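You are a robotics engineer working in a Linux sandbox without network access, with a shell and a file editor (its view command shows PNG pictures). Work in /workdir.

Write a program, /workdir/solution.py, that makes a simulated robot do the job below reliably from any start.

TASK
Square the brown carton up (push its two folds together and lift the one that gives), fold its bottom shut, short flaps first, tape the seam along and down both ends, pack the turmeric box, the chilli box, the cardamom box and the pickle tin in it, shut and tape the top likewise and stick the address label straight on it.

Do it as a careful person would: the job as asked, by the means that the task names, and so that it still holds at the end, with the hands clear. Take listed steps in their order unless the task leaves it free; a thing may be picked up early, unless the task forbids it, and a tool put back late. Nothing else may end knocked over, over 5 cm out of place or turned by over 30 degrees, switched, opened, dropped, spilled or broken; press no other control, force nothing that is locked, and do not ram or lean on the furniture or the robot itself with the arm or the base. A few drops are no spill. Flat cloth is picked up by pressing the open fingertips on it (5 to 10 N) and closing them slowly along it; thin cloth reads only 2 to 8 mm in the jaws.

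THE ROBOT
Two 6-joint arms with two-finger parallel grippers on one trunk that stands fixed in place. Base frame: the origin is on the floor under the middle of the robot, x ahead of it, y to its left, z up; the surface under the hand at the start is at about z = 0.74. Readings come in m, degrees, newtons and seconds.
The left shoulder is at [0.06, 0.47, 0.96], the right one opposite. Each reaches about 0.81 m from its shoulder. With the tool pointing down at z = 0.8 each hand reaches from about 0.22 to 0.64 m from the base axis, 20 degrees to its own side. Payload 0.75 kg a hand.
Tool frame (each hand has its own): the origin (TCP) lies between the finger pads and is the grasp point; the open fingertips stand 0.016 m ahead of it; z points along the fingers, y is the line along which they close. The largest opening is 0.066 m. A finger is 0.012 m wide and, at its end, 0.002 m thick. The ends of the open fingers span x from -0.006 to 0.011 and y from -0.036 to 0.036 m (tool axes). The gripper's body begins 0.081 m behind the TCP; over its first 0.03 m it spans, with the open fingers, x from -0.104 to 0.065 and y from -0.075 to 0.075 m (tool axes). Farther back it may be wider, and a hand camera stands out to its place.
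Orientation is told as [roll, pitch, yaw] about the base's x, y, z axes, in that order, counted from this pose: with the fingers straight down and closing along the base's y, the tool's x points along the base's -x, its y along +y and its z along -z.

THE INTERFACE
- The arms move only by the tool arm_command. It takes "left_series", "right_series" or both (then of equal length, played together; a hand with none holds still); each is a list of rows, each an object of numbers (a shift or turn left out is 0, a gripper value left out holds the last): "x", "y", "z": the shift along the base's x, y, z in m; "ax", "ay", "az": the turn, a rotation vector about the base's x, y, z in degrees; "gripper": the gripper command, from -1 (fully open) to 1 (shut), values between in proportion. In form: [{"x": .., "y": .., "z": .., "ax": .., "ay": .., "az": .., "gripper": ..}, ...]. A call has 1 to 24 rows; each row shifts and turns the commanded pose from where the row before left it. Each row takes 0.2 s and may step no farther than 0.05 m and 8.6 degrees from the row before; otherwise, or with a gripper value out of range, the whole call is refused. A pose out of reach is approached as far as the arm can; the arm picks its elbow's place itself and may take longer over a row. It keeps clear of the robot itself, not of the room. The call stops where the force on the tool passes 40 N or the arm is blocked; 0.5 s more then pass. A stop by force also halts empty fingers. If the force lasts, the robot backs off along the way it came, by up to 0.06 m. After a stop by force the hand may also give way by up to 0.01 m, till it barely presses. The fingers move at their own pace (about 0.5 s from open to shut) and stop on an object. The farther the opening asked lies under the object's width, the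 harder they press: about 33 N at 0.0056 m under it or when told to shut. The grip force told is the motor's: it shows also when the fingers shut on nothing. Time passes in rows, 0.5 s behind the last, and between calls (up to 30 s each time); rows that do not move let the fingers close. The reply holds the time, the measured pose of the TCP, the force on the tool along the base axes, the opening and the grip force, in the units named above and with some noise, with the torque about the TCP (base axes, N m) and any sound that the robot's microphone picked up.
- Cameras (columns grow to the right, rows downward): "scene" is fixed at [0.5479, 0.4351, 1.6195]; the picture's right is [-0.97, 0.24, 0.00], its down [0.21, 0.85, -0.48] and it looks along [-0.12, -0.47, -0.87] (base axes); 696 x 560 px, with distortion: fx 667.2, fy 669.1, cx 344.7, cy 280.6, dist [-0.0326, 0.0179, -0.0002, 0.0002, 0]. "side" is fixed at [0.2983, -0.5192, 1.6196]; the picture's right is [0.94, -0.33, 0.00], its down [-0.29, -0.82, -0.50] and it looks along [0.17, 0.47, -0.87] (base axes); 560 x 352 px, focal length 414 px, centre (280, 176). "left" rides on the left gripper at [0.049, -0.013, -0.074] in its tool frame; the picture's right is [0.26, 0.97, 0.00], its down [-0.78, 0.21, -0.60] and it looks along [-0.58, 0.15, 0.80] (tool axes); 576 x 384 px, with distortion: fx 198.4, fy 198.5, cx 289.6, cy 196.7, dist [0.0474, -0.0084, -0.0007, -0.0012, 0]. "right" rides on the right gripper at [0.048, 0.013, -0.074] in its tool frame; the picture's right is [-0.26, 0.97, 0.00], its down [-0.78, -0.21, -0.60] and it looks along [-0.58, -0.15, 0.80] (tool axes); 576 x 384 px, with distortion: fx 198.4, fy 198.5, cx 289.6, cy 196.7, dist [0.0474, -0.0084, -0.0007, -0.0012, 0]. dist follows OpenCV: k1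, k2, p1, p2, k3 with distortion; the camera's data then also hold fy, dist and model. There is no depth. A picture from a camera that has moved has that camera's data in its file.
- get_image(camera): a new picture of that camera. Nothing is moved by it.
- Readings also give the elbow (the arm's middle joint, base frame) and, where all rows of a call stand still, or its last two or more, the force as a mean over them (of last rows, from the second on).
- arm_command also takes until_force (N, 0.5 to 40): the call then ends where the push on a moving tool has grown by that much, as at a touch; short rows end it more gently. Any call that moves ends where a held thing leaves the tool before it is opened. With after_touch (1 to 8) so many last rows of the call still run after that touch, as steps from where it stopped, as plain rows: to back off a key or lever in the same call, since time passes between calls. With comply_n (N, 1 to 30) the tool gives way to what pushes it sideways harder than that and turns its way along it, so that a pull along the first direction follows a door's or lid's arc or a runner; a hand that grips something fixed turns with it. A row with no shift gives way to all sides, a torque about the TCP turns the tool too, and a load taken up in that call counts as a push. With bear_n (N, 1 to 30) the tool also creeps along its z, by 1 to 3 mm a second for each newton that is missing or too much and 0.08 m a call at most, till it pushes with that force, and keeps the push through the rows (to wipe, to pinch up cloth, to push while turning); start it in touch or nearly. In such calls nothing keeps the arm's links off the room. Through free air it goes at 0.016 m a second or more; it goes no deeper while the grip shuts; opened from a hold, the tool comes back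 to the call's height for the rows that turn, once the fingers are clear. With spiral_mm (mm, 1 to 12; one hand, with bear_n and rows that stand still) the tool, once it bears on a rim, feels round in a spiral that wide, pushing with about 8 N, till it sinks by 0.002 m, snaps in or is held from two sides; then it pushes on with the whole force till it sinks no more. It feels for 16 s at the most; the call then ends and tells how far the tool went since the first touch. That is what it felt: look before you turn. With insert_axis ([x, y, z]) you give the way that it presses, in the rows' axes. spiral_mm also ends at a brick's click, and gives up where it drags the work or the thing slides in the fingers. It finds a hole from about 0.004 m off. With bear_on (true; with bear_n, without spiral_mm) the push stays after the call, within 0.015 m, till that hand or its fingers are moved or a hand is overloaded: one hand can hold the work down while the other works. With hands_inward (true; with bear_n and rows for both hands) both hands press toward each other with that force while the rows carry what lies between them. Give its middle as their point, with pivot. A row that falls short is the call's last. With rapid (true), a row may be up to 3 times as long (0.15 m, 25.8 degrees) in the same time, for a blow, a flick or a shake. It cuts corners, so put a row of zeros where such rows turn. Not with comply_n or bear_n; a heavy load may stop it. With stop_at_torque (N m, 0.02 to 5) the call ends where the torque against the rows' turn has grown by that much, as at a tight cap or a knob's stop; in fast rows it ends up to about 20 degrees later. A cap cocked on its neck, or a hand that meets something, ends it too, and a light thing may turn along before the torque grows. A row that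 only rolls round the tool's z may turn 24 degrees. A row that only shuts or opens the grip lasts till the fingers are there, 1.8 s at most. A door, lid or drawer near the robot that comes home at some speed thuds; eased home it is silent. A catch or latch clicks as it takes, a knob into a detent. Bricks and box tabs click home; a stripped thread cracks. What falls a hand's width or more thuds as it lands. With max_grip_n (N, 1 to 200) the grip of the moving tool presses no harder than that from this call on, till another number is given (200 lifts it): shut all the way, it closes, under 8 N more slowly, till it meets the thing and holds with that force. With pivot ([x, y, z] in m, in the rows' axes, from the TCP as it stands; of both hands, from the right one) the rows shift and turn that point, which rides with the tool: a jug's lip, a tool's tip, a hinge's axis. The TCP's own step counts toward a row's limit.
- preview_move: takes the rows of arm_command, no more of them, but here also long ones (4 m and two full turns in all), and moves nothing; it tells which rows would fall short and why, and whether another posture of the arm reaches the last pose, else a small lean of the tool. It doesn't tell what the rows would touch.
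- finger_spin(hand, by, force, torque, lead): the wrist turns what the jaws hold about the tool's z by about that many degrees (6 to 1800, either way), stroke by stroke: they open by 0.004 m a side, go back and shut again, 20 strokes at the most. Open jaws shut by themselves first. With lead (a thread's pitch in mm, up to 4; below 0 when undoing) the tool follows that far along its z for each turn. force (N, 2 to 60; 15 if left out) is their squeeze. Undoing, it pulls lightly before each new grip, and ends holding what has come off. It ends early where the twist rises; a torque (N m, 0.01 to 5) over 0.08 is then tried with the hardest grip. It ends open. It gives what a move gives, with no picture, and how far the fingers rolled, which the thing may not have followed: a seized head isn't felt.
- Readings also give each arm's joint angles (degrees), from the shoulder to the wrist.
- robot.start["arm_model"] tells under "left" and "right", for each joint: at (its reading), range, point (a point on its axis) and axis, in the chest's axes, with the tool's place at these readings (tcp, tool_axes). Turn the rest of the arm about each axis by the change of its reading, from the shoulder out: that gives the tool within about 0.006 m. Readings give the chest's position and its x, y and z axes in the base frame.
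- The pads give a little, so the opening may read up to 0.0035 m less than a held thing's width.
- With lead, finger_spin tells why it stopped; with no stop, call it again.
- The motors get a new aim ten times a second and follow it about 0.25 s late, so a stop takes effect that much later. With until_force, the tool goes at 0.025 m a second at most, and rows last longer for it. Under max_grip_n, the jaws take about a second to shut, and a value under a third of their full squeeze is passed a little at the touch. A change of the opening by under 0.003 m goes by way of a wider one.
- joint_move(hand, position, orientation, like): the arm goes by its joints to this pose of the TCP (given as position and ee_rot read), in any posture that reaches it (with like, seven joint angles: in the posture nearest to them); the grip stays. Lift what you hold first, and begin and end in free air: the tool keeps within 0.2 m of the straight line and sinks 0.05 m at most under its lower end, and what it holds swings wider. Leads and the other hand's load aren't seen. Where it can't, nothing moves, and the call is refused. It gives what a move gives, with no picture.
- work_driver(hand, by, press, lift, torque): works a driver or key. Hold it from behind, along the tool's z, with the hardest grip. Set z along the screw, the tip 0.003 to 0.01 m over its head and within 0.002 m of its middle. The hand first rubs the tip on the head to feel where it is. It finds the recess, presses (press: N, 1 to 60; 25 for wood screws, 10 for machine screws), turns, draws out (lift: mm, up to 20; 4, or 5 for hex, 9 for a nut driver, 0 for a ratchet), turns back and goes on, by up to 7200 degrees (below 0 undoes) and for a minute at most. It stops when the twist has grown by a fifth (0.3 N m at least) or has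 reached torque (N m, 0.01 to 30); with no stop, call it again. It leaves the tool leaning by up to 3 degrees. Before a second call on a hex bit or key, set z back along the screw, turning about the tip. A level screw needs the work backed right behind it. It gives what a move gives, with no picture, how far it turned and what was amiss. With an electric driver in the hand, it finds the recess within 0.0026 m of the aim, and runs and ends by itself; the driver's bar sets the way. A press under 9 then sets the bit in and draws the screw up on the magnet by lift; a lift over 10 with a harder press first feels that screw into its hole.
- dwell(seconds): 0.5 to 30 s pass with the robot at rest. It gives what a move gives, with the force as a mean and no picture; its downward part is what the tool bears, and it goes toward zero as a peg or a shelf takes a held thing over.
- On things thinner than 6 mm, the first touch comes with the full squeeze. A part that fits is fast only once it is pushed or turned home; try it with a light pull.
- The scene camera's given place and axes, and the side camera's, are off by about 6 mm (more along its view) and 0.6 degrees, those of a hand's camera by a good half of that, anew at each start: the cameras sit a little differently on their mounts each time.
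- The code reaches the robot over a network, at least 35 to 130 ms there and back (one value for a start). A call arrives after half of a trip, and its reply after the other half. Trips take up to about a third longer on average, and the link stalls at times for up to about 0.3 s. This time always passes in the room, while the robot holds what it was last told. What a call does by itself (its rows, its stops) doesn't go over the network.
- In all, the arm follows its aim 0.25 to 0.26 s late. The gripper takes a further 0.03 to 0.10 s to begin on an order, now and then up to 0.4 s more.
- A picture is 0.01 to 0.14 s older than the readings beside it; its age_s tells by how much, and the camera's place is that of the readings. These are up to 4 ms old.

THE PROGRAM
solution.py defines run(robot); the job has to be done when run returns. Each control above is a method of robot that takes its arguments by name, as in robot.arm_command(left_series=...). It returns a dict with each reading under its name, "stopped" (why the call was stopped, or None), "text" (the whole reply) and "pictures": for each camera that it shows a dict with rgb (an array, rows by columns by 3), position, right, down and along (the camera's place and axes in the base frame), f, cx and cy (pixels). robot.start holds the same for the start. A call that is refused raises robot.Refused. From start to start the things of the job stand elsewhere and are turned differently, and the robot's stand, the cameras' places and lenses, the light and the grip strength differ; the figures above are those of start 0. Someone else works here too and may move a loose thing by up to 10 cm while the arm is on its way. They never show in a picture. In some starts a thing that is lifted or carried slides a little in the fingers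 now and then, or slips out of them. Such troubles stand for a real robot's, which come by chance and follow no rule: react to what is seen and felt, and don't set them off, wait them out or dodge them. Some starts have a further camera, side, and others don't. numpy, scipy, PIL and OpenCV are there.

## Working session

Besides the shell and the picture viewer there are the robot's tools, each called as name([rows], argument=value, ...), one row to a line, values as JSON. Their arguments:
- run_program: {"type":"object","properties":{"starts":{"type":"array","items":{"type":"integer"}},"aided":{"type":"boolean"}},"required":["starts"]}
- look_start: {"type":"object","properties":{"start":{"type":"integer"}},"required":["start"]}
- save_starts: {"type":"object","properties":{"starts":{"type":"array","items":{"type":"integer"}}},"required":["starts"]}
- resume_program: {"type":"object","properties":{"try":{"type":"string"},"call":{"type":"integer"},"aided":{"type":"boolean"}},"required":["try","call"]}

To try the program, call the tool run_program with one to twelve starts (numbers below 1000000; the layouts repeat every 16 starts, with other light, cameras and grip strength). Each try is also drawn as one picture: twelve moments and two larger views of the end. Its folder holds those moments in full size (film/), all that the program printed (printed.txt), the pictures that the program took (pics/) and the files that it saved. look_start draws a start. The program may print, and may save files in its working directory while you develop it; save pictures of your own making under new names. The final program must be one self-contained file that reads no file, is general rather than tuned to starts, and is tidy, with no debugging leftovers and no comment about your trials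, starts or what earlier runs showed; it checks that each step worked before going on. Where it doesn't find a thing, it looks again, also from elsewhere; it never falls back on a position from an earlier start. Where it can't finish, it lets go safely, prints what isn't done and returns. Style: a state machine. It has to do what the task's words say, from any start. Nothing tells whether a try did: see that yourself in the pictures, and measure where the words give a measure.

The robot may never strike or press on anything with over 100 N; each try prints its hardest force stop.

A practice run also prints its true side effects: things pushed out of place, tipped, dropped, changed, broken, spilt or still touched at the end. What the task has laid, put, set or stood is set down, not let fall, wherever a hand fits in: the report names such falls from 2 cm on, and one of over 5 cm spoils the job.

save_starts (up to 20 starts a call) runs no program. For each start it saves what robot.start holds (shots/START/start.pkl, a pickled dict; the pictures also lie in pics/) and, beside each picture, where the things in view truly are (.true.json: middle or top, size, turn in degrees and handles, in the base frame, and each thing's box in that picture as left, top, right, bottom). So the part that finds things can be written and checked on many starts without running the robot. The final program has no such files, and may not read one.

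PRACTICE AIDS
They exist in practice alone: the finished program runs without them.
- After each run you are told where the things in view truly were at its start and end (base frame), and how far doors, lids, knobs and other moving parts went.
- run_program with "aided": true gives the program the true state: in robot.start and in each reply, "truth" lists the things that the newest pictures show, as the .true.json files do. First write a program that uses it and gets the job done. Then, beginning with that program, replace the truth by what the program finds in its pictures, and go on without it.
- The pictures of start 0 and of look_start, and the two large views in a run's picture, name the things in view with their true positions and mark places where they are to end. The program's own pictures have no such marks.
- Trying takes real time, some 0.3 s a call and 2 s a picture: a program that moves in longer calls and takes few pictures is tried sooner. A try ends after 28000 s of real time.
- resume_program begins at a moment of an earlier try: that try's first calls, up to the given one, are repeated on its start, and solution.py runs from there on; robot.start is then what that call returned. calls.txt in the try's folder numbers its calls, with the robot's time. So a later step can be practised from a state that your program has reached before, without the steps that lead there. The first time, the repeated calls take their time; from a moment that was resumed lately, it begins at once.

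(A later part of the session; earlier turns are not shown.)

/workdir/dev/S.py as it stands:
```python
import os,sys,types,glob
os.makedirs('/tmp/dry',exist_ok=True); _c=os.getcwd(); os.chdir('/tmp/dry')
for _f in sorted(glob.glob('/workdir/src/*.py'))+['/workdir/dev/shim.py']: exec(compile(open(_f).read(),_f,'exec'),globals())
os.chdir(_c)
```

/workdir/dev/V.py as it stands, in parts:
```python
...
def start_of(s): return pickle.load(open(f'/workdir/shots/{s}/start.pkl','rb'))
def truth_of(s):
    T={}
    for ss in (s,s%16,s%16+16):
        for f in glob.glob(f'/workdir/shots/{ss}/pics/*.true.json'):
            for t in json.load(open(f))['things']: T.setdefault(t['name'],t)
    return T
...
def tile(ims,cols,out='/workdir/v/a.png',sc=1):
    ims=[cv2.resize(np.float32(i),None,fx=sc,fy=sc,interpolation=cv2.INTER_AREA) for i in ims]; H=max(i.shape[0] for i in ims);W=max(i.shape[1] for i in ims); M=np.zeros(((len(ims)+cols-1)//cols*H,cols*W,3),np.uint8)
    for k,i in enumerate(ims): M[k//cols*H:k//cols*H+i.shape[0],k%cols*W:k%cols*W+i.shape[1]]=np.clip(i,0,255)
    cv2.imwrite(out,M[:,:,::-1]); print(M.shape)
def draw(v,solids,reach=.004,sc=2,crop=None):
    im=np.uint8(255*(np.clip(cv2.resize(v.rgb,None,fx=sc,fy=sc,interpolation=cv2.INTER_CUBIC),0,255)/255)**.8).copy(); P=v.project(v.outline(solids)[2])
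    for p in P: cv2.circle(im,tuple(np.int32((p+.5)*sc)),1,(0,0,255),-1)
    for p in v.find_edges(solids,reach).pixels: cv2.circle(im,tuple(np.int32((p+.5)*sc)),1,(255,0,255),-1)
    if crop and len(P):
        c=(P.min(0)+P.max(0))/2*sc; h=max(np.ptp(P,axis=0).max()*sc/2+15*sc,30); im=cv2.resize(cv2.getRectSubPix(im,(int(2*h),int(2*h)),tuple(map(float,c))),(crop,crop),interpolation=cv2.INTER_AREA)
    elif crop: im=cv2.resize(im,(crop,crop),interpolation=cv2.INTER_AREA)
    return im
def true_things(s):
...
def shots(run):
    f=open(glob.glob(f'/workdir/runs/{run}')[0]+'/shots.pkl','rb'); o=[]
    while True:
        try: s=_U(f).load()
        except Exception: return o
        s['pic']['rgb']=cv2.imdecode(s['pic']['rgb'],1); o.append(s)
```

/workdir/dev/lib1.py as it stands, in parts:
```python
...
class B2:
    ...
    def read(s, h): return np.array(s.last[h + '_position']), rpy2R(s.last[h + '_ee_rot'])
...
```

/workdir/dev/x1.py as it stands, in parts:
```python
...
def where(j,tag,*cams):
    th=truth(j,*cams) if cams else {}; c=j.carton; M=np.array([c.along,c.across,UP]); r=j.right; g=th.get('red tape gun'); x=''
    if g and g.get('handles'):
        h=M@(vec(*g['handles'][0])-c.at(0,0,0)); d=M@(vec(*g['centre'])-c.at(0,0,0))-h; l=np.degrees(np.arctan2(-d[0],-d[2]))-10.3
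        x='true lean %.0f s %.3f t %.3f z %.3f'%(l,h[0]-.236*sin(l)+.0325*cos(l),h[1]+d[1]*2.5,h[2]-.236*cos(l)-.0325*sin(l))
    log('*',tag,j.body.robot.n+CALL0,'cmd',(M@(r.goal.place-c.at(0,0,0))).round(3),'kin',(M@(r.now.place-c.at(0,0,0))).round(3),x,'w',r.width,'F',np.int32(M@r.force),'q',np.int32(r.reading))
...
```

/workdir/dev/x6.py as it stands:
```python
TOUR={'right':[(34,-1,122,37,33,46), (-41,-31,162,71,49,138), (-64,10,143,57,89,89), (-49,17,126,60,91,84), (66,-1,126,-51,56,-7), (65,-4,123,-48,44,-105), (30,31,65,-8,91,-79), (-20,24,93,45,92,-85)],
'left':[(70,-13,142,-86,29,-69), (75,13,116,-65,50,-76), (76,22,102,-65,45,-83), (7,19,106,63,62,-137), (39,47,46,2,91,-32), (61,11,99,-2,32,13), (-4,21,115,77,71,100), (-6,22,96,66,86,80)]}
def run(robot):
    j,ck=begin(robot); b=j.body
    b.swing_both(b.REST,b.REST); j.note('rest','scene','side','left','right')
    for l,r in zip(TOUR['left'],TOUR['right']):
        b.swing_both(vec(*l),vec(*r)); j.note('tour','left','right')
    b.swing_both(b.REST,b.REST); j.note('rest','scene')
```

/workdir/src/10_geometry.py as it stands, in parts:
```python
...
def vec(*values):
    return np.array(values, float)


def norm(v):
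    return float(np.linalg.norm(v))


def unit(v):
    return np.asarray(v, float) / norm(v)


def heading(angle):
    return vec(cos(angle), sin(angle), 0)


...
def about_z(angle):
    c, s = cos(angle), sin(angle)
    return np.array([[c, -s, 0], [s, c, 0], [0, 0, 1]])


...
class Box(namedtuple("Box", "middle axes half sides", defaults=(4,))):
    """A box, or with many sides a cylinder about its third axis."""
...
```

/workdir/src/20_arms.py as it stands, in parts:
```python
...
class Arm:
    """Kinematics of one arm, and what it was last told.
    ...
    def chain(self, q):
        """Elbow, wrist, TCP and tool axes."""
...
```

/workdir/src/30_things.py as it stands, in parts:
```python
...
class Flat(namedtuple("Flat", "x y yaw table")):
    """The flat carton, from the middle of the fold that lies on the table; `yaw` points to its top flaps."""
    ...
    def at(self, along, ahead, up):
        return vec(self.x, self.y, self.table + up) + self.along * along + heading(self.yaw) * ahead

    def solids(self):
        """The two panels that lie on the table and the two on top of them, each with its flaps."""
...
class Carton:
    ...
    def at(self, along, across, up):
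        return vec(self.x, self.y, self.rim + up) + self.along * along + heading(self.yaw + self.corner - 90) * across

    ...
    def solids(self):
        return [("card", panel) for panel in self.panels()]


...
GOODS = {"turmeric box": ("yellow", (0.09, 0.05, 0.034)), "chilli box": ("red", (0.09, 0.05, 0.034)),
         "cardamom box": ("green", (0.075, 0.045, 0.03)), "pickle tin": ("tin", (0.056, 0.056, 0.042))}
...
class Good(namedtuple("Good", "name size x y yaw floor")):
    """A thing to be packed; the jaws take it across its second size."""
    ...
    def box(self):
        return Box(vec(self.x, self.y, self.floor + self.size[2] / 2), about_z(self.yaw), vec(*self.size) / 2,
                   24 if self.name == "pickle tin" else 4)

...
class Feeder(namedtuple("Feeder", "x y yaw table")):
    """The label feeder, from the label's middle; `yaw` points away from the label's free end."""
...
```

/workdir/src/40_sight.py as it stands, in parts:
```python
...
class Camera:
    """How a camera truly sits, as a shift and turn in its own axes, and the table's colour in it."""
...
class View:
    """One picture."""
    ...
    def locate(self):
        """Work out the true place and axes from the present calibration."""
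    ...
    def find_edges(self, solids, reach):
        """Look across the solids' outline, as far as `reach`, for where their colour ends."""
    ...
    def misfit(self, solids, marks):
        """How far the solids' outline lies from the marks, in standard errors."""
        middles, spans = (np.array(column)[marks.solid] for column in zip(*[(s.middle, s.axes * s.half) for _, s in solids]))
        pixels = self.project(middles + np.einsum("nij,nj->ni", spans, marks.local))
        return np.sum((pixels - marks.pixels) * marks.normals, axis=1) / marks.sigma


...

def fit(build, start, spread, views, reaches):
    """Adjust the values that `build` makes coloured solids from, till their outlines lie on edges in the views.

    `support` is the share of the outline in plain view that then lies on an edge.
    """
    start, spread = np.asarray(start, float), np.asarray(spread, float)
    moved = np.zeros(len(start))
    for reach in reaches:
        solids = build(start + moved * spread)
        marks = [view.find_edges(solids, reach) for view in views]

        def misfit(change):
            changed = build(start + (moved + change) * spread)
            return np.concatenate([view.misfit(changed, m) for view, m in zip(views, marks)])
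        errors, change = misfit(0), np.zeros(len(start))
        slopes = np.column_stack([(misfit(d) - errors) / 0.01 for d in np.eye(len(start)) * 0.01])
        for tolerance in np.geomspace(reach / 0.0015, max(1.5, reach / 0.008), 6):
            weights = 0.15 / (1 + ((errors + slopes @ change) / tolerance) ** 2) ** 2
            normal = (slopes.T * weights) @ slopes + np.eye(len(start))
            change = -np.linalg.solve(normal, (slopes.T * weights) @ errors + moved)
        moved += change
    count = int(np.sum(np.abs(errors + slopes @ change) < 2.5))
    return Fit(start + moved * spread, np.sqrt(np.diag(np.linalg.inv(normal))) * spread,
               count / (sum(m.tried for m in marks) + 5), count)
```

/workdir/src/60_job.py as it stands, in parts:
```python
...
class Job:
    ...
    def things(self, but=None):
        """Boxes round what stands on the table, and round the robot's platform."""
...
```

```bash
cd /workdir && cat > dev/t.py <<'E'
exec(open('/workdir/dev/V.py').read())
S=shots('050_start4'); print([s['camera'] for s in S])
tile([s['pic']['rgb'] for s in S[:20]],4,sc=.62)
for k in range(12):
    T={t['name']:t for s in shots('050_start%d'%k) for t in s['truth']}
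    print(k,{a:T['red tape gun'][a] for a in ('centre','yaw','handles')} if 'red tape gun' in T else None, {a:T['carton leaflet'][a] for a in ('centre','yaw')} if 'carton leaflet' in T else None)
E
python3 dev/t.py
```

```text
['scene', 'side', 'left', 'right', 'left', 'right', 'left', 'right', 'left', 'right', 'left', 'right', 'left', 'right', 'left', 'right', 'left', 'right', 'left', 'right', 'scene']
(1735, 1728, 3)
0 {'centre': [0.455, -0.506, 0.769], 'yaw': 10.0, 'handles': [[0.366, -0.539, 0.769]]} None
1 {'centre': [0.594, -0.592, 0.769], 'yaw': 8.0, 'handles': [[0.504, -0.623, 0.769]]} None
2 {'centre': [0.505, -0.606, 0.769], 'yaw': 10.0, 'handles': [[0.416, -0.639, 0.769]]} None
3 {'centre': [0.503, -0.467, 0.769], 'yaw': 21.0, 'handles': [[0.422, -0.516, 0.769]]} None
4 {'centre': [0.603, -0.598, 0.769], 'yaw': 28.0, 'handles': [[0.529, -0.657, 0.769]]} None
5 {'centre': [0.505, -0.606, 0.769], 'yaw': 10.0, 'handles': [[0.416, -0.639, 0.769]]} None
6 {'centre': [0.481, -0.47, 0.769], 'yaw': 9.0, 'handles': [[0.392, -0.502, 0.769]]} None
7 {'centre': [0.568, -0.632, 0.769], 'yaw': -3.0, 'handles': [[0.474, -0.645, 0.769]]} None
8 {'centre': [0.589, -0.628, 0.769], 'yaw': -1.0, 'handles': [[0.496, -0.643, 0.769]]} {'centre': [0.743, -0.314, 0.873], 'yaw': -108.0}
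9 {'centre': [0.504, -0.659, 0.769], 'yaw': 17.0, 'handles': [[0.419, -0.702, 0.769]]} None
10 {'centre': [0.496, -0.575, 0.769], 'yaw': 20.0, 'handles': [[0.414, -0.623, 0.769]]} {'centre': [0.701, -0.217, 0.873], 'yaw': -88.0}
11 {'centre': [0.455, -0.506, 0.769], 'yaw': 10.0, 'handles': [[0.366, -0.539, 0.769]]} None
```

View /workdir/v/a.png

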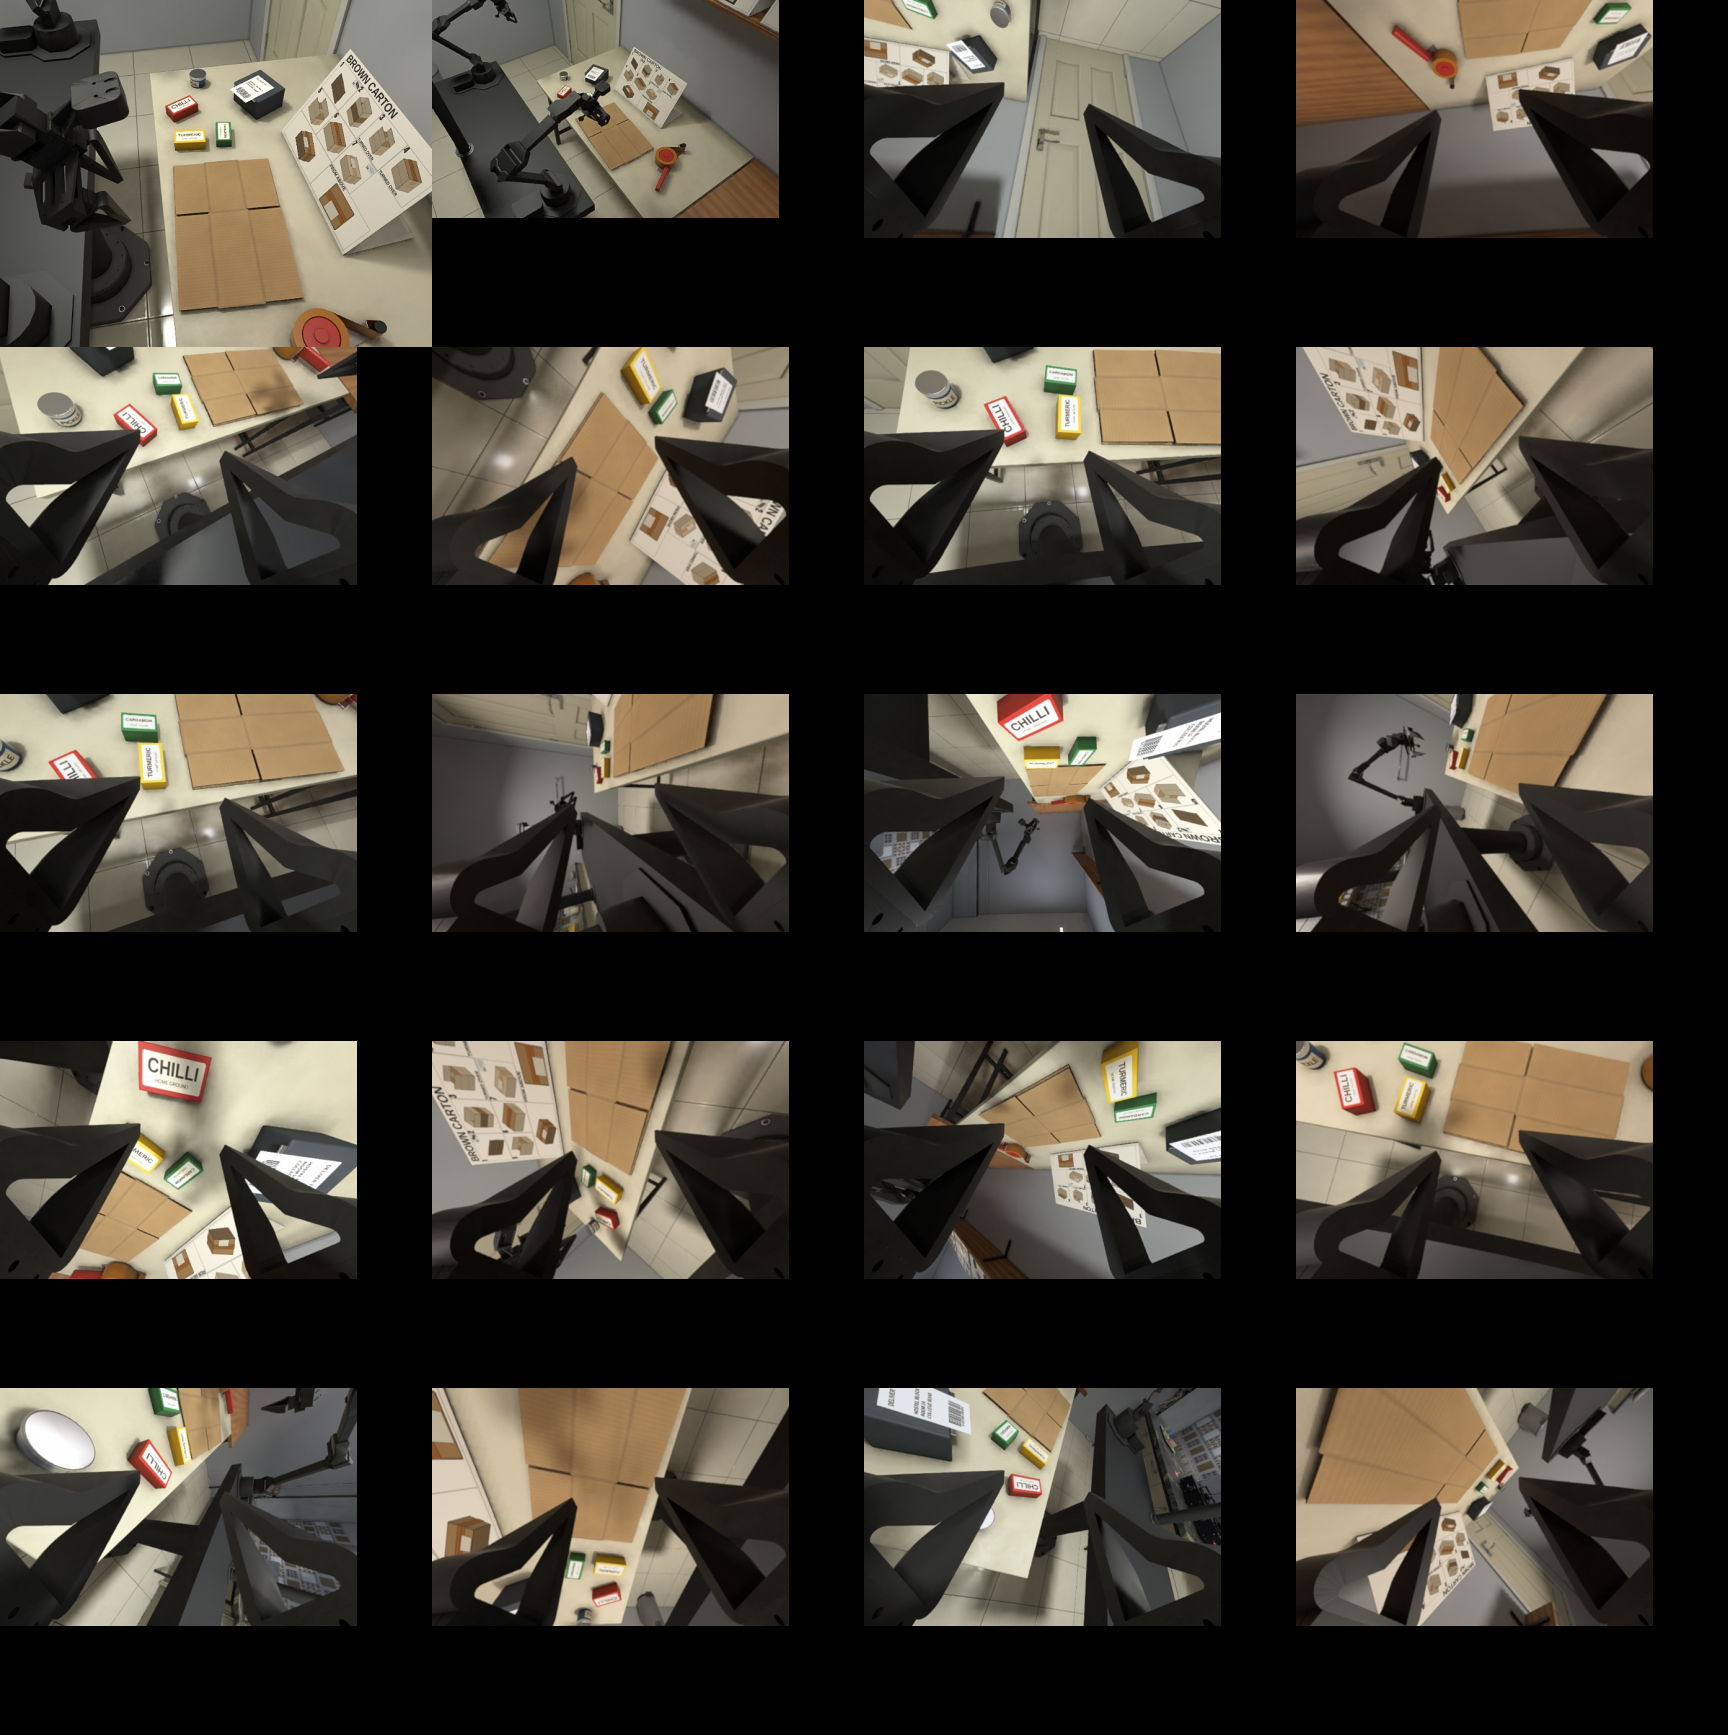

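```bash
cd /workdir && cat >> dev/V.py <<'E'
class Data:
    """views of a recorded run"""
    def __init__(d,run,sel=None):
        d.S=shots(run); d.arms={n:Arm(n) for n in ('left','right')}; d.cams={n:Camera(n,d.arms.get(n)) for n in ('scene','side','left','right')}
        s=int(run.split('start')[1]); d.start=s; d.T={}
        if s<32:
            S=start_of(s); d.read(S); d.first=[View(d.cams[c],S['pictures'][c],.74) for c in d.cams]
        d.views=[]
        for s in d.S:
            d.read(s['read']); v=View(d.cams[s['camera']],s['pic'],.74); v.truth={t['name']:t for t in s['truth'] or []}; v.call=s['call']; d.views.append(v); d.T.update(v.truth)
    def read(d,r):
        for n,a in d.arms.items(): a.reading=np.delete(np.asarray(r[n+'_joint angles'],float),2); a.width=r[n+'_gripper_width']
E
cat > dev/k1.py <<'E'
exec(open('/workdir/dev/V.py').read())
def bundle(views,things,reaches):
    cams=list({v.camera:0 for v in views}); arms=[c.arm for c in cams if c.arm]
    def build(p):
        parts=iter(np.split(p,np.cumsum([6]*(len(arms)+len(cams))+[3]*len(things))))
        for a in arms: a.offset=next(parts)
        for c in cams: c.seat=next(parts)
        for v in views: v.locate()
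        for n,(x,y,yaw) in zip(things,parts): things[n]=things[n]._replace(x=x,y=y,yaw=yaw)
        return sum((t.solids() for t in things.values()),[])
    now=np.concatenate([a.offset for a in arms]+[c.seat for c in cams]+[(t.x,t.y,t.yaw) for t in things.values()])
    start=now.copy(); start[:6*(len(arms)+len(cams))]=0
    f=fit(build,start,np.concatenate([(1.3,1.3,1.3,2.7,2.7,2.7)]*len(arms)+[c.spread for c in cams]+[(.03,.03,10)]*len(things)),views,reaches,now); build(f.values); return f
if __name__=='__main__':
  for s in map(int,sys.argv[1:]):
    d=Data('050_start%d'%s); T=true_things(s); t0=time.time()
    th={'flat':T['flat']._replace(x=T['flat'].x+.01,y=T['flat'].y-.01)}
    f=bundle(d.views,th,(.06,.04,.02,.01)); 
    th.update({n:t for n,t in T.items() if n not in ('flat','pickle tin')})
    f=bundle(d.views,th,(.012,.006,.004,.004))
    print(s,'sup %.2f n %d t %.0f'%(f.support,f.count,time.time()-t0),' '.join('%s %.1f %.1f %.1f |'%(n[:3],(t.x-T[n].x)*1e3,(t.y-T[n].y)*1e3,t.yaw-T[n].yaw) for n,t in th.items()))
    for n,a in d.arms.items(): print('   ',n,a.offset.round(1),(d.cams[n].seat*[1e3,1e3,1e3,1,1,1]).round(1))
    sol=sum((t.solids() for t in th.values()),[])
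    print('    rms',np.array([np.median(np.abs(v.misfit(sol,v.find_edges(sol,.004)))) for v in d.views]).round(1))
  tile([draw(v,sol,crop=560) for v in d.views[4:16]],4,sc=.8)
E
python3 - <<'E'
p='src/40_sight.py'; s=open(p).read()
s=s.replace('def fit(build, start, spread, views, reaches):','def fit(build, start, spread, views, reaches, guess=None):').replace("    moved = np.zeros(len(start))\n    for reach","    moved = np.zeros(len(start)) if guess is None else (guess - start) / spread\n    for reach")
open(p,'w').write(s)
E
python3 dev/k1.py 0 1 2 3 4
```

```text
0 sup 0.83 n 4426 t 1 fla 9.4 -1.0 -0.4 | tur 11.4 1.0 -0.8 | chi 12.5 1.3 -0.0 | car 11.3 0.1 -0.5 | fee 12.3 -0.7 -0.5 |
    left [ 1.1  0.2 -0.5 -2.6 -2.9 -2.4] [-1.4 -0.8 -2.9 -0.1  0.2  0.2]
    right [-1.5  0.1  0.1  3.4 -2.5 -3.4] [ 2.2  0.5 -0.2  0.2  0.1 -0.1]
    rms [0.3 0.3 0.6 0.7 0.6 0.3 0.6 0.7 0.8 0.8 0.6 0.5 0.7 0.5 1.2 0.4 0.4 0.6 0.4 0.7 0.3]
1 sup 0.82 n 3663 t 1 fla 3.8 1.8 0.3 | tur -1.7 4.1 0.5 | chi 0.3 3.5 0.8 | car -1.3 5.2 0.5 | fee 1.1 5.8 0.9 |
    left [-0.5 -0.   0.2 -0.3  0.8  1.8] [ 1.7  0.7  0.4  0.   0.1 -0. ]
    right [ 1.7  0.1 -0.1 -3.1 -1.8 -2.9] [-0.3 -1.2 -6.  -0.   0.2  0.1]
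    rms [0.4 0.5 0.7 0.3 0.5 0.3 0.4 0.6 0.5 0.6 0.6 0.4 0.4 0.5 0.4 0.4 0.5 0.4 0.4 0.4 0.4]
2 sup 0.81 n 3569 t 1 fla 3.4 -1.5 -0.0 | tur 3.3 1.3 0.1 | chi 3.3 1.5 0.6 | car 3.7 1.3 -0.3 | fee 3.4 1.4 0.1 |
    left [ 0.4 -0.   0.3 -1.9 -1.2 -2.4] [ 2.8 -1.1  2.  -0.3  0.1  0.1]
    right [-1.2  0.1 -0.3  3.4 -0.8  0.4] [ 0.4 -1.1 -4.5  0.1 -0.1 -0. ]
    rms [0.3 0.5 0.5 1.  0.6 0.5 0.5 0.7 0.4 0.8 0.4 0.5 0.5 0.5 0.4 0.6 0.3 0.5 0.5 0.5 0.3]
3 sup 0.82 n 3966 t 1 fla 4.3 -3.9 -0.1 | tur 5.6 -0.9 -0.7 | chi 8.3 -0.4 -0.9 | car 7.0 -2.3 -1.2 | fee 8.2 -3.1 -1.1 |
    left [ 1.3  0.3 -0.5 -2.4 -2.1 -0.3] [-2.5 -1.4 -1.7  0.1  0.   0. ]
    right [-1.4 -0.  -0.2  2.7  0.3 -1.2] [-2.1  1.2 -4.4 -0.3 -0.  -0. ]
    rms [0.2 0.3 0.4 0.4 0.5 0.3 0.7 0.7 0.5 1.  0.3 0.5 0.6 0.6 0.6 0.6 0.5 0.5 0.4 0.5 0.2]
4 sup 0.85 n 3957 t 1 fla 2.1 -0.5 0.5 | tur 0.6 2.2 -0.5 | chi 0.5 3.0 0.3 | car 1.3 2.1 -0.2 | fee 1.8 2.5 -0.2 |
    left [ 1.  -0.2  0.3 -3.3 -0.8  1.9] [-2.2  1.9  2.5 -0.1 -0.  -0.1]
    right [ 0.8  0.3 -0.1 -2.1 -0.8 -2.6] [-1.1 -1.2 -1.   0.   0.1  0. ]
    rms [0.4 0.5 0.7 1.7 0.5 0.4 0.5 0.7 0.5 1.3 0.5 0.8 0.4 0.8 0.4 0.5 0.4 0.7 0.4 0.9 0.3]
(1344, 1792, 3)
```

```bash
cd /workdir && cat > dev/t.py <<'E'
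exec(open('/workdir/dev/V.py').read())
T=truth_of(11); T.update(Data('050_start11').T)
for n in sorted(T): print(n,T[n]['centre'],T[n].get('size'),T[n].get('yaw'),T[n].get('tilt'))
E
python3 dev/t.py
```

```text
address label [0.566, 0.165, 0.815] [0.076, 0.114, 0.0] -90.0 0
brown carton [0.446, -0.085, 0.742] [0.24, 0.101, 0.004] -90.0 0
brown carton back bottom flap [0.352, -0.255, 0.752] None None None
brown carton back top flap [0.54, -0.255, 0.752] None None None
brown carton back wall [0.446, -0.255, 0.752] None None None
brown carton front bottom flap [0.352, -0.085, 0.742] None None None
brown carton front top flap [0.54, -0.085, 0.742] None None NoneTraceback (most recent call last):
  File "/workdir/dev/t.py", line 3, in <module>
    for n in sorted(T): print(n,T[n]['centre'],T[n].get('size'),T[n].get('yaw'),T[n].get('tilt'))
                                ~~~~^^^^^^^^^^
KeyError: 'centre'
```

View /workdir/v/a.png

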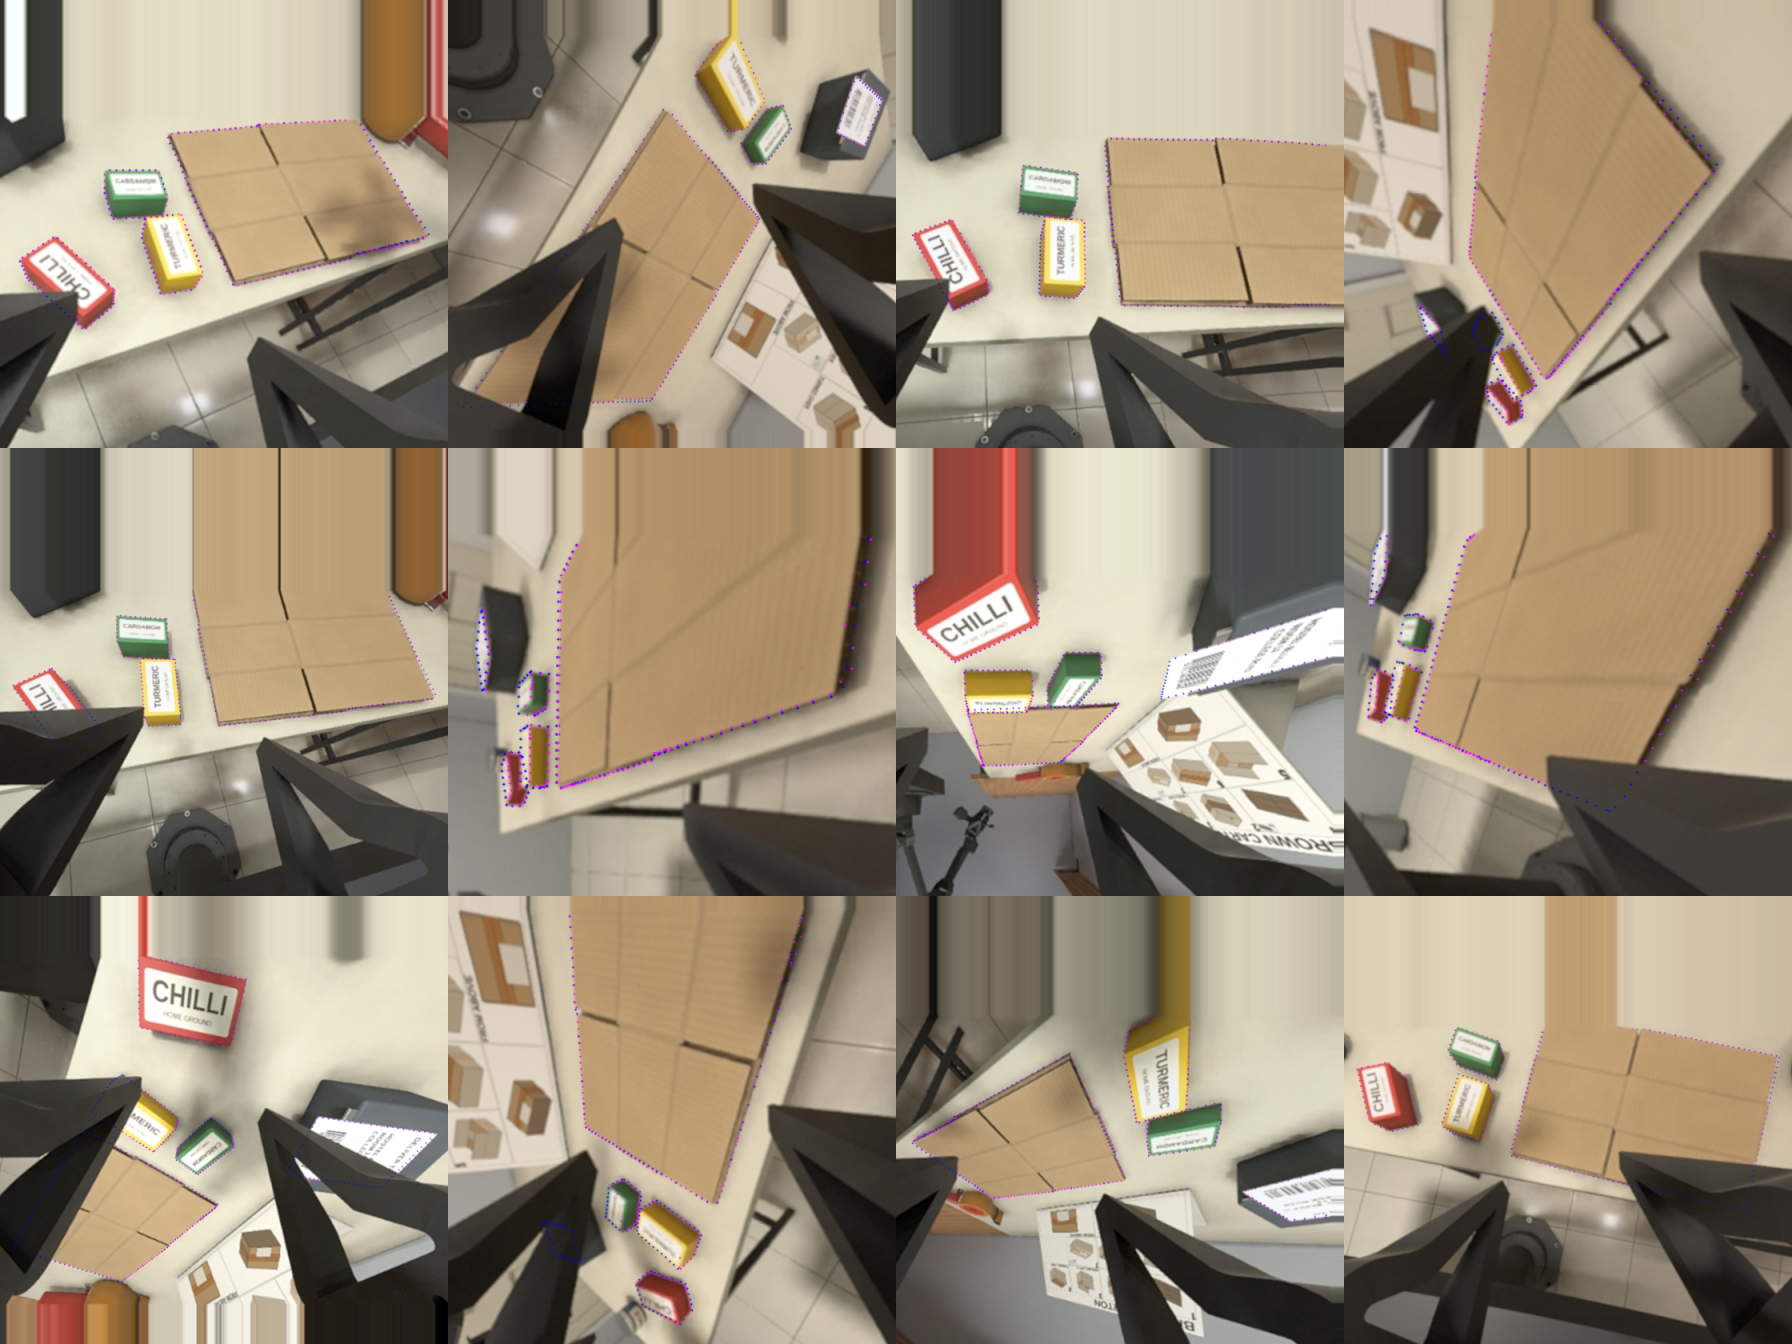

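```bash
cd /workdir && cat > dev/k2.py <<'E'
exec(open('/workdir/dev/V.py').read())
X=dict(dl=(.002,.002),ds=(.004,.002),hl=(.1365,.002),hs=(.1325,.002),wall=(0,.002),grow=(0,.001),lab=(0,.002),lh=(.075,.002),s2=(0,.5),s3=(0,.5),s4=(0,1),s5=(0,1),s6=(0,1),b2=(0,.3),b4=(0,.3),b5=(0,.3))
P={k:v[0] for k,v in X.items()}
def fs(self):
    found=[]
    for k,((a,low),(b,high),half) in enumerate(self.PANELS):
        start,end=self.at(a,0,low),self.at(b,0,high); way,ahead=unit(end-start),heading(self.yaw); L=k in(0,3); A=np.column_stack([ahead,way,np.cross(ahead,way)])
        found+=[('card',Box((start+end)/2,A,vec(P['hl'] if L else P['hs'],norm(end-start)/2-(P['dl'] if L else P['ds']),.00175))),('card',Box((start+end)/2,A,vec(half-.086,norm(end-start)/2+P['wall'],.00175)))]
    return found
Flat.solids=fs
Good.solids=lambda s:[(GOODS[s.name][0],s.box._replace(half=s.box.half+P['grow']))]
Feeder.solids=lambda s:[('paper',Box(vec(s.x,s.y,.74+P['lh']),about_z(s.yaw),s.LABEL/2+vec(1,1,0)*P['lab']))]
def grav(arm,q):
    def E(q):
        e,w,t,A=arm.chain(q); return 9.81*(.8*(e[2]*.6)+.75*(e[2]+w[2])/2+.75*(w+A@vec(-.01,0,.09))[2])
    return np.degrees([E(q+d)-E(q-d) for d in np.eye(6)/2])
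ol=View.locate
def loc(v):
    if v.camera.arm:
        if not hasattr(v,'g'): v.g=grav(v.camera.arm,v.angles)
        a=v.camera.arm; o=a.offset; a.offset=o-v.g*vec(0,P['s2'],P['s3'],P['s4'],P['s5'],P['s6'])-np.tanh(v.g/.1)*vec(0,0,0,P['b4'],P['b5'],0); ol(v); a.offset=o
    else: ol(v)
View.locate=loc
def bundle(views,things,T,reaches,keys,sp):
    cams=list({v.camera:0 for v in views}); arms=[c.arm for c in cams if c.arm]
    def build(p):
        parts=iter(np.split(p,np.cumsum([6]*(len(arms)+len(cams))+[3]*len(things))))
        for a in arms: a.offset=next(parts)
        for c in cams: c.seat=next(parts)
        for n,(x,y,yaw) in zip(things,parts): things[n]=things[n]._replace(x=x,y=y,yaw=yaw)
        P.update(zip(keys,next(parts)))
        for v in views: v.locate()
        return sum((t.solids() for t in things.values()),[])
    now=np.concatenate([a.offset for a in arms]+[c.seat for c in cams]+[(t.x,t.y,t.yaw) for t in things.values()]+[[P[k] for k in keys]])
    start=np.concatenate([np.zeros(6*(len(arms)+len(cams)))]+[(T[n].x,T[n].y,T[n].yaw) for n in things]+[[X[k][0] for k in keys]])
    f=fit(build,start,np.concatenate([(1.3,1.3,1.3,2.7,2.7,2.7)]*len(arms)+[c.spread for c in cams]+[sp]*len(things)+[[X[k][1] for k in keys]]),views,reaches,now); build(f.values); return f
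if __name__=='__main__':
  R=[];O=[]; keys=[k for k in X if k!='b2']; print(keys); sc=np.where([k[0] in 'sb' for k in keys],1,1e3)
  for s in range(12):
    d=Data('050_start%d'%s); T=true_things(s); th={'flat':T['flat']}; P.update({k:v[0] for k,v in X.items()})
    f=bundle(d.views,th,T,(.06,.04,.02,.01),[],(.0005,.0005,.3)); 
    th.update({n:t for n,t in T.items() if n not in ('flat','pickle tin')})
    f=bundle(d.views,th,T,(.012,.006,.004,.004,.003),keys,(.0005,.0005,.3)); R.append(f.values[-len(keys):]*sc)
    print(s,'%.2f'%f.support,R[-1].round(2)); O+=[np.r_[a.offset,d.cams[n].seat*[1e3,1e3,1e3,1,1,1]] for n,a in d.arms.items()]
  print('mean',np.mean(R,0).round(2)); print('sd',np.std(R,0).round(2)); print('doubt',(f.doubt[-len(keys):]*sc).round(2)); print(np.round(O,1)); print(np.mean(O,0).round(2),np.std(O,0).round(2),f.doubt[:6])
E
python3 dev/k2.py
```

```text
['dl', 'ds', 'hl', 'hs', 'wall', 'grow', 'lab', 'lh', 's2', 's3', 's4', 's5', 's6', 'b4', 'b5']
0 0.78 [  3.6    4.07 136.09 131.74   0.22  -0.42   0.22  75.15   0.13  -0.16   0.25   0.76   0.14   0.12  -0.11]
1 0.85 [  3.36   4.24 136.5  132.72  -0.25  -0.35   0.59  75.55  -0.01  -0.01  -0.04   0.4   -0.63  -0.03  -0.17]
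2 0.84 [  2.99   3.87 136.32 132.21   0.34  -0.53   0.47  74.97   0.03   0.07   0.23   0.1   -0.07  -0.03  -0.05]
3 0.84 [  3.95   3.61 136.64 132.97   0.24  -0.33   0.53  76.06   0.04  -0.     0.23   0.04   0.41   0.02   0.01]
4 0.87 [  3.17   4.09 136.28 132.4   -0.1   -0.4    0.77  75.     0.    -0.1    0.16   0.15   0.04  -0.18  -0.08]
5 0.85 [  2.93   4.17 136.58 132.64  -0.22  -0.45   0.6   75.02   0.05  -0.01  -0.1   -0.09   0.16   0.05   0.03]
6 0.83 [  3.27   3.7  136.34 132.3    0.3   -0.64   0.91  74.71  -0.03   0.15  -0.37  -0.12  -0.22   0.07  -0.08]
7 0.83 [  3.37   4.55 135.71 132.41  -0.7   -0.46   0.56  75.53   0.05  -0.02  -0.24  -0.33   0.28   0.09   0.03]
8 0.85 [  3.49   3.61 136.74 133.     0.    -0.44   0.66  76.66   0.     0.     0.04  -0.19   0.48   0.1    0.12]
9 0.85 [  3.53   4.34 136.08 131.82  -0.31  -0.46   0.39  74.46   0.04   0.06  -0.03   0.53  -0.19   0.08  -0.13]
10 0.88 [  3.76   4.11 136.44 132.59  -0.34  -0.4    0.54  76.88   0.01  -0.05  -0.07   0.18   0.11   0.12  -0.01]
11 0.86 [  2.73   2.97 136.62 132.55   1.08  -0.42   0.69  75.51  -0.05   0.05  -0.42   0.05   0.27   0.08  -0.05]
mean [  3.35   3.94 136.36 132.45   0.02  -0.44   0.58  75.46   0.02  -0.    -0.03   0.12   0.07   0.04  -0.04]
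sd [0.34 0.41 0.28 0.38 0.44 0.08 0.17 0.72 0.04 0.08 0.22 0.3  0.29 0.08 0.08]
doubt [0.31 0.37 0.18 0.28 0.3  0.07 0.18 0.29 0.01 0.04 0.2  0.16 0.77 0.07 0.05]
[[ 1.6 -1.4  1.2 -2.6 -3.3 -1.7  3.6  0.4 -3.9 -0.1 -0.3 -0.2]
 [-0.8 -1.1  1.5  3.5 -2.6 -3.4  1.8  1.4 -1.7  0.3  0.1 -0. ]
 [-0.2  0.1  0.1 -0.3  0.8  1.6  2.4 -0.1  2.   0.   0.  -0.1]
 [ 1.5 -0.1  0.5 -3.2 -1.9 -2.6  0.4 -0.5 -6.9 -0.   0.2  0.1]
 [ 0.7 -0.5  0.4 -1.8 -1.3 -2.4  3.3 -1.6  3.1 -0.3  0.   0. ]
 [-1.  -0.3 -0.   3.4 -0.9  0.6  1.  -0.6 -4.5  0.1 -0.1 -0.1]
 [ 1.5 -0.2  0.1 -2.4 -2.2 -0.  -0.   1.8 -2.8  0.4 -0.2 -0.2]
 [-0.9 -0.4 -0.   2.8  0.3 -1.2 -1.7  1.1 -4.2 -0.4 -0.  -0.1]
 [ 1.2 -0.1  0.6 -3.2 -0.8  2.  -1.4  1.6  3.6 -0.1 -0.1 -0.1]
 [ 0.8 -0.   0.7 -2.1 -0.9 -2.4 -1.1 -1.1  1.   0.1  0.1  0.1]
 [ 0.6 -0.5  0.5 -0.5 -2.4  2.7 -0.9  1.2 -0.9 -0.2  0.3  0.2]
 [-0.7 -0.4  0.2  2.   0.2 -3.2 -1.7  1.6 -3.   0.2 -0.1 -0.1]
 [ 0.   0.4 -0.8 -1.5  1.7  1.5  4.5 -8.1  5.4 -0.2 -0.1 -0.2]
 [ 0.5 -0.1  0.1 -0.4 -1.4  1.9  0.2  1.3 -4.9 -0.5 -0.   0. ]
 [ 0.3 -0.1 -0.4  0.  -0.4  2.8 -2.2 -1.3 -5.5 -0.3  0.   0. ]
 [ 2.  -0.2  0.5 -4.9 -2.4  5.4  1.5  0.6  2.6  0.1 -0.1  0. ]
 [ 0.9 -0.1 -0.4 -1.3 -0.4  0.  -1.2  0.4  3.1 -0.3 -0.   0. ]
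 [ 0.7 -0.  -0.3 -2.8  1.3 -0.2  1.2 -1.8  9.  -0.2  0.   0. ]
 [ 0.8 -0.6  0.3 -2.5 -0.4  1.1  3.8 -1.2 -2.2  0.   0.1  0. ]
 [ 0.4 -0.5  0.5  0.5 -2.6  3.3  3.2  3.  -2.5  0.4  0.   0. ]
 [-1.5 -0.3 -0.1  4.   1.2  1.3 -2.5 -3.1 -0.  -0.3  0.4  0.3]
 [ 0.6  0.1 -0.2 -1.8  0.3 -1.1 -2.1 -0.4  1.4 -0.1 -0.1 -0. ]
 [ 0.8  0.6 -0.5 -3.4  1.6  0.6  1.2 -4.4  4.   0.1  0.5  0.3]
 [ 0.4  0.3 -0.4 -1.3  1.  -2.4  1.5 -0.7  0.4 -0.1  0.4  0.2]]
[ 0.43 -0.23  0.17 -0.82 -0.64  0.17  0.62 -0.44 -0.31 -0.04  0.04  0.01] [0.89 0.41 0.52 2.38 1.46 2.25 2.08 2.29 3.85 0.23 0.2  0.14] [0.0255 0.1115 0.1478 0.0242 0.0372 0.3586]
```

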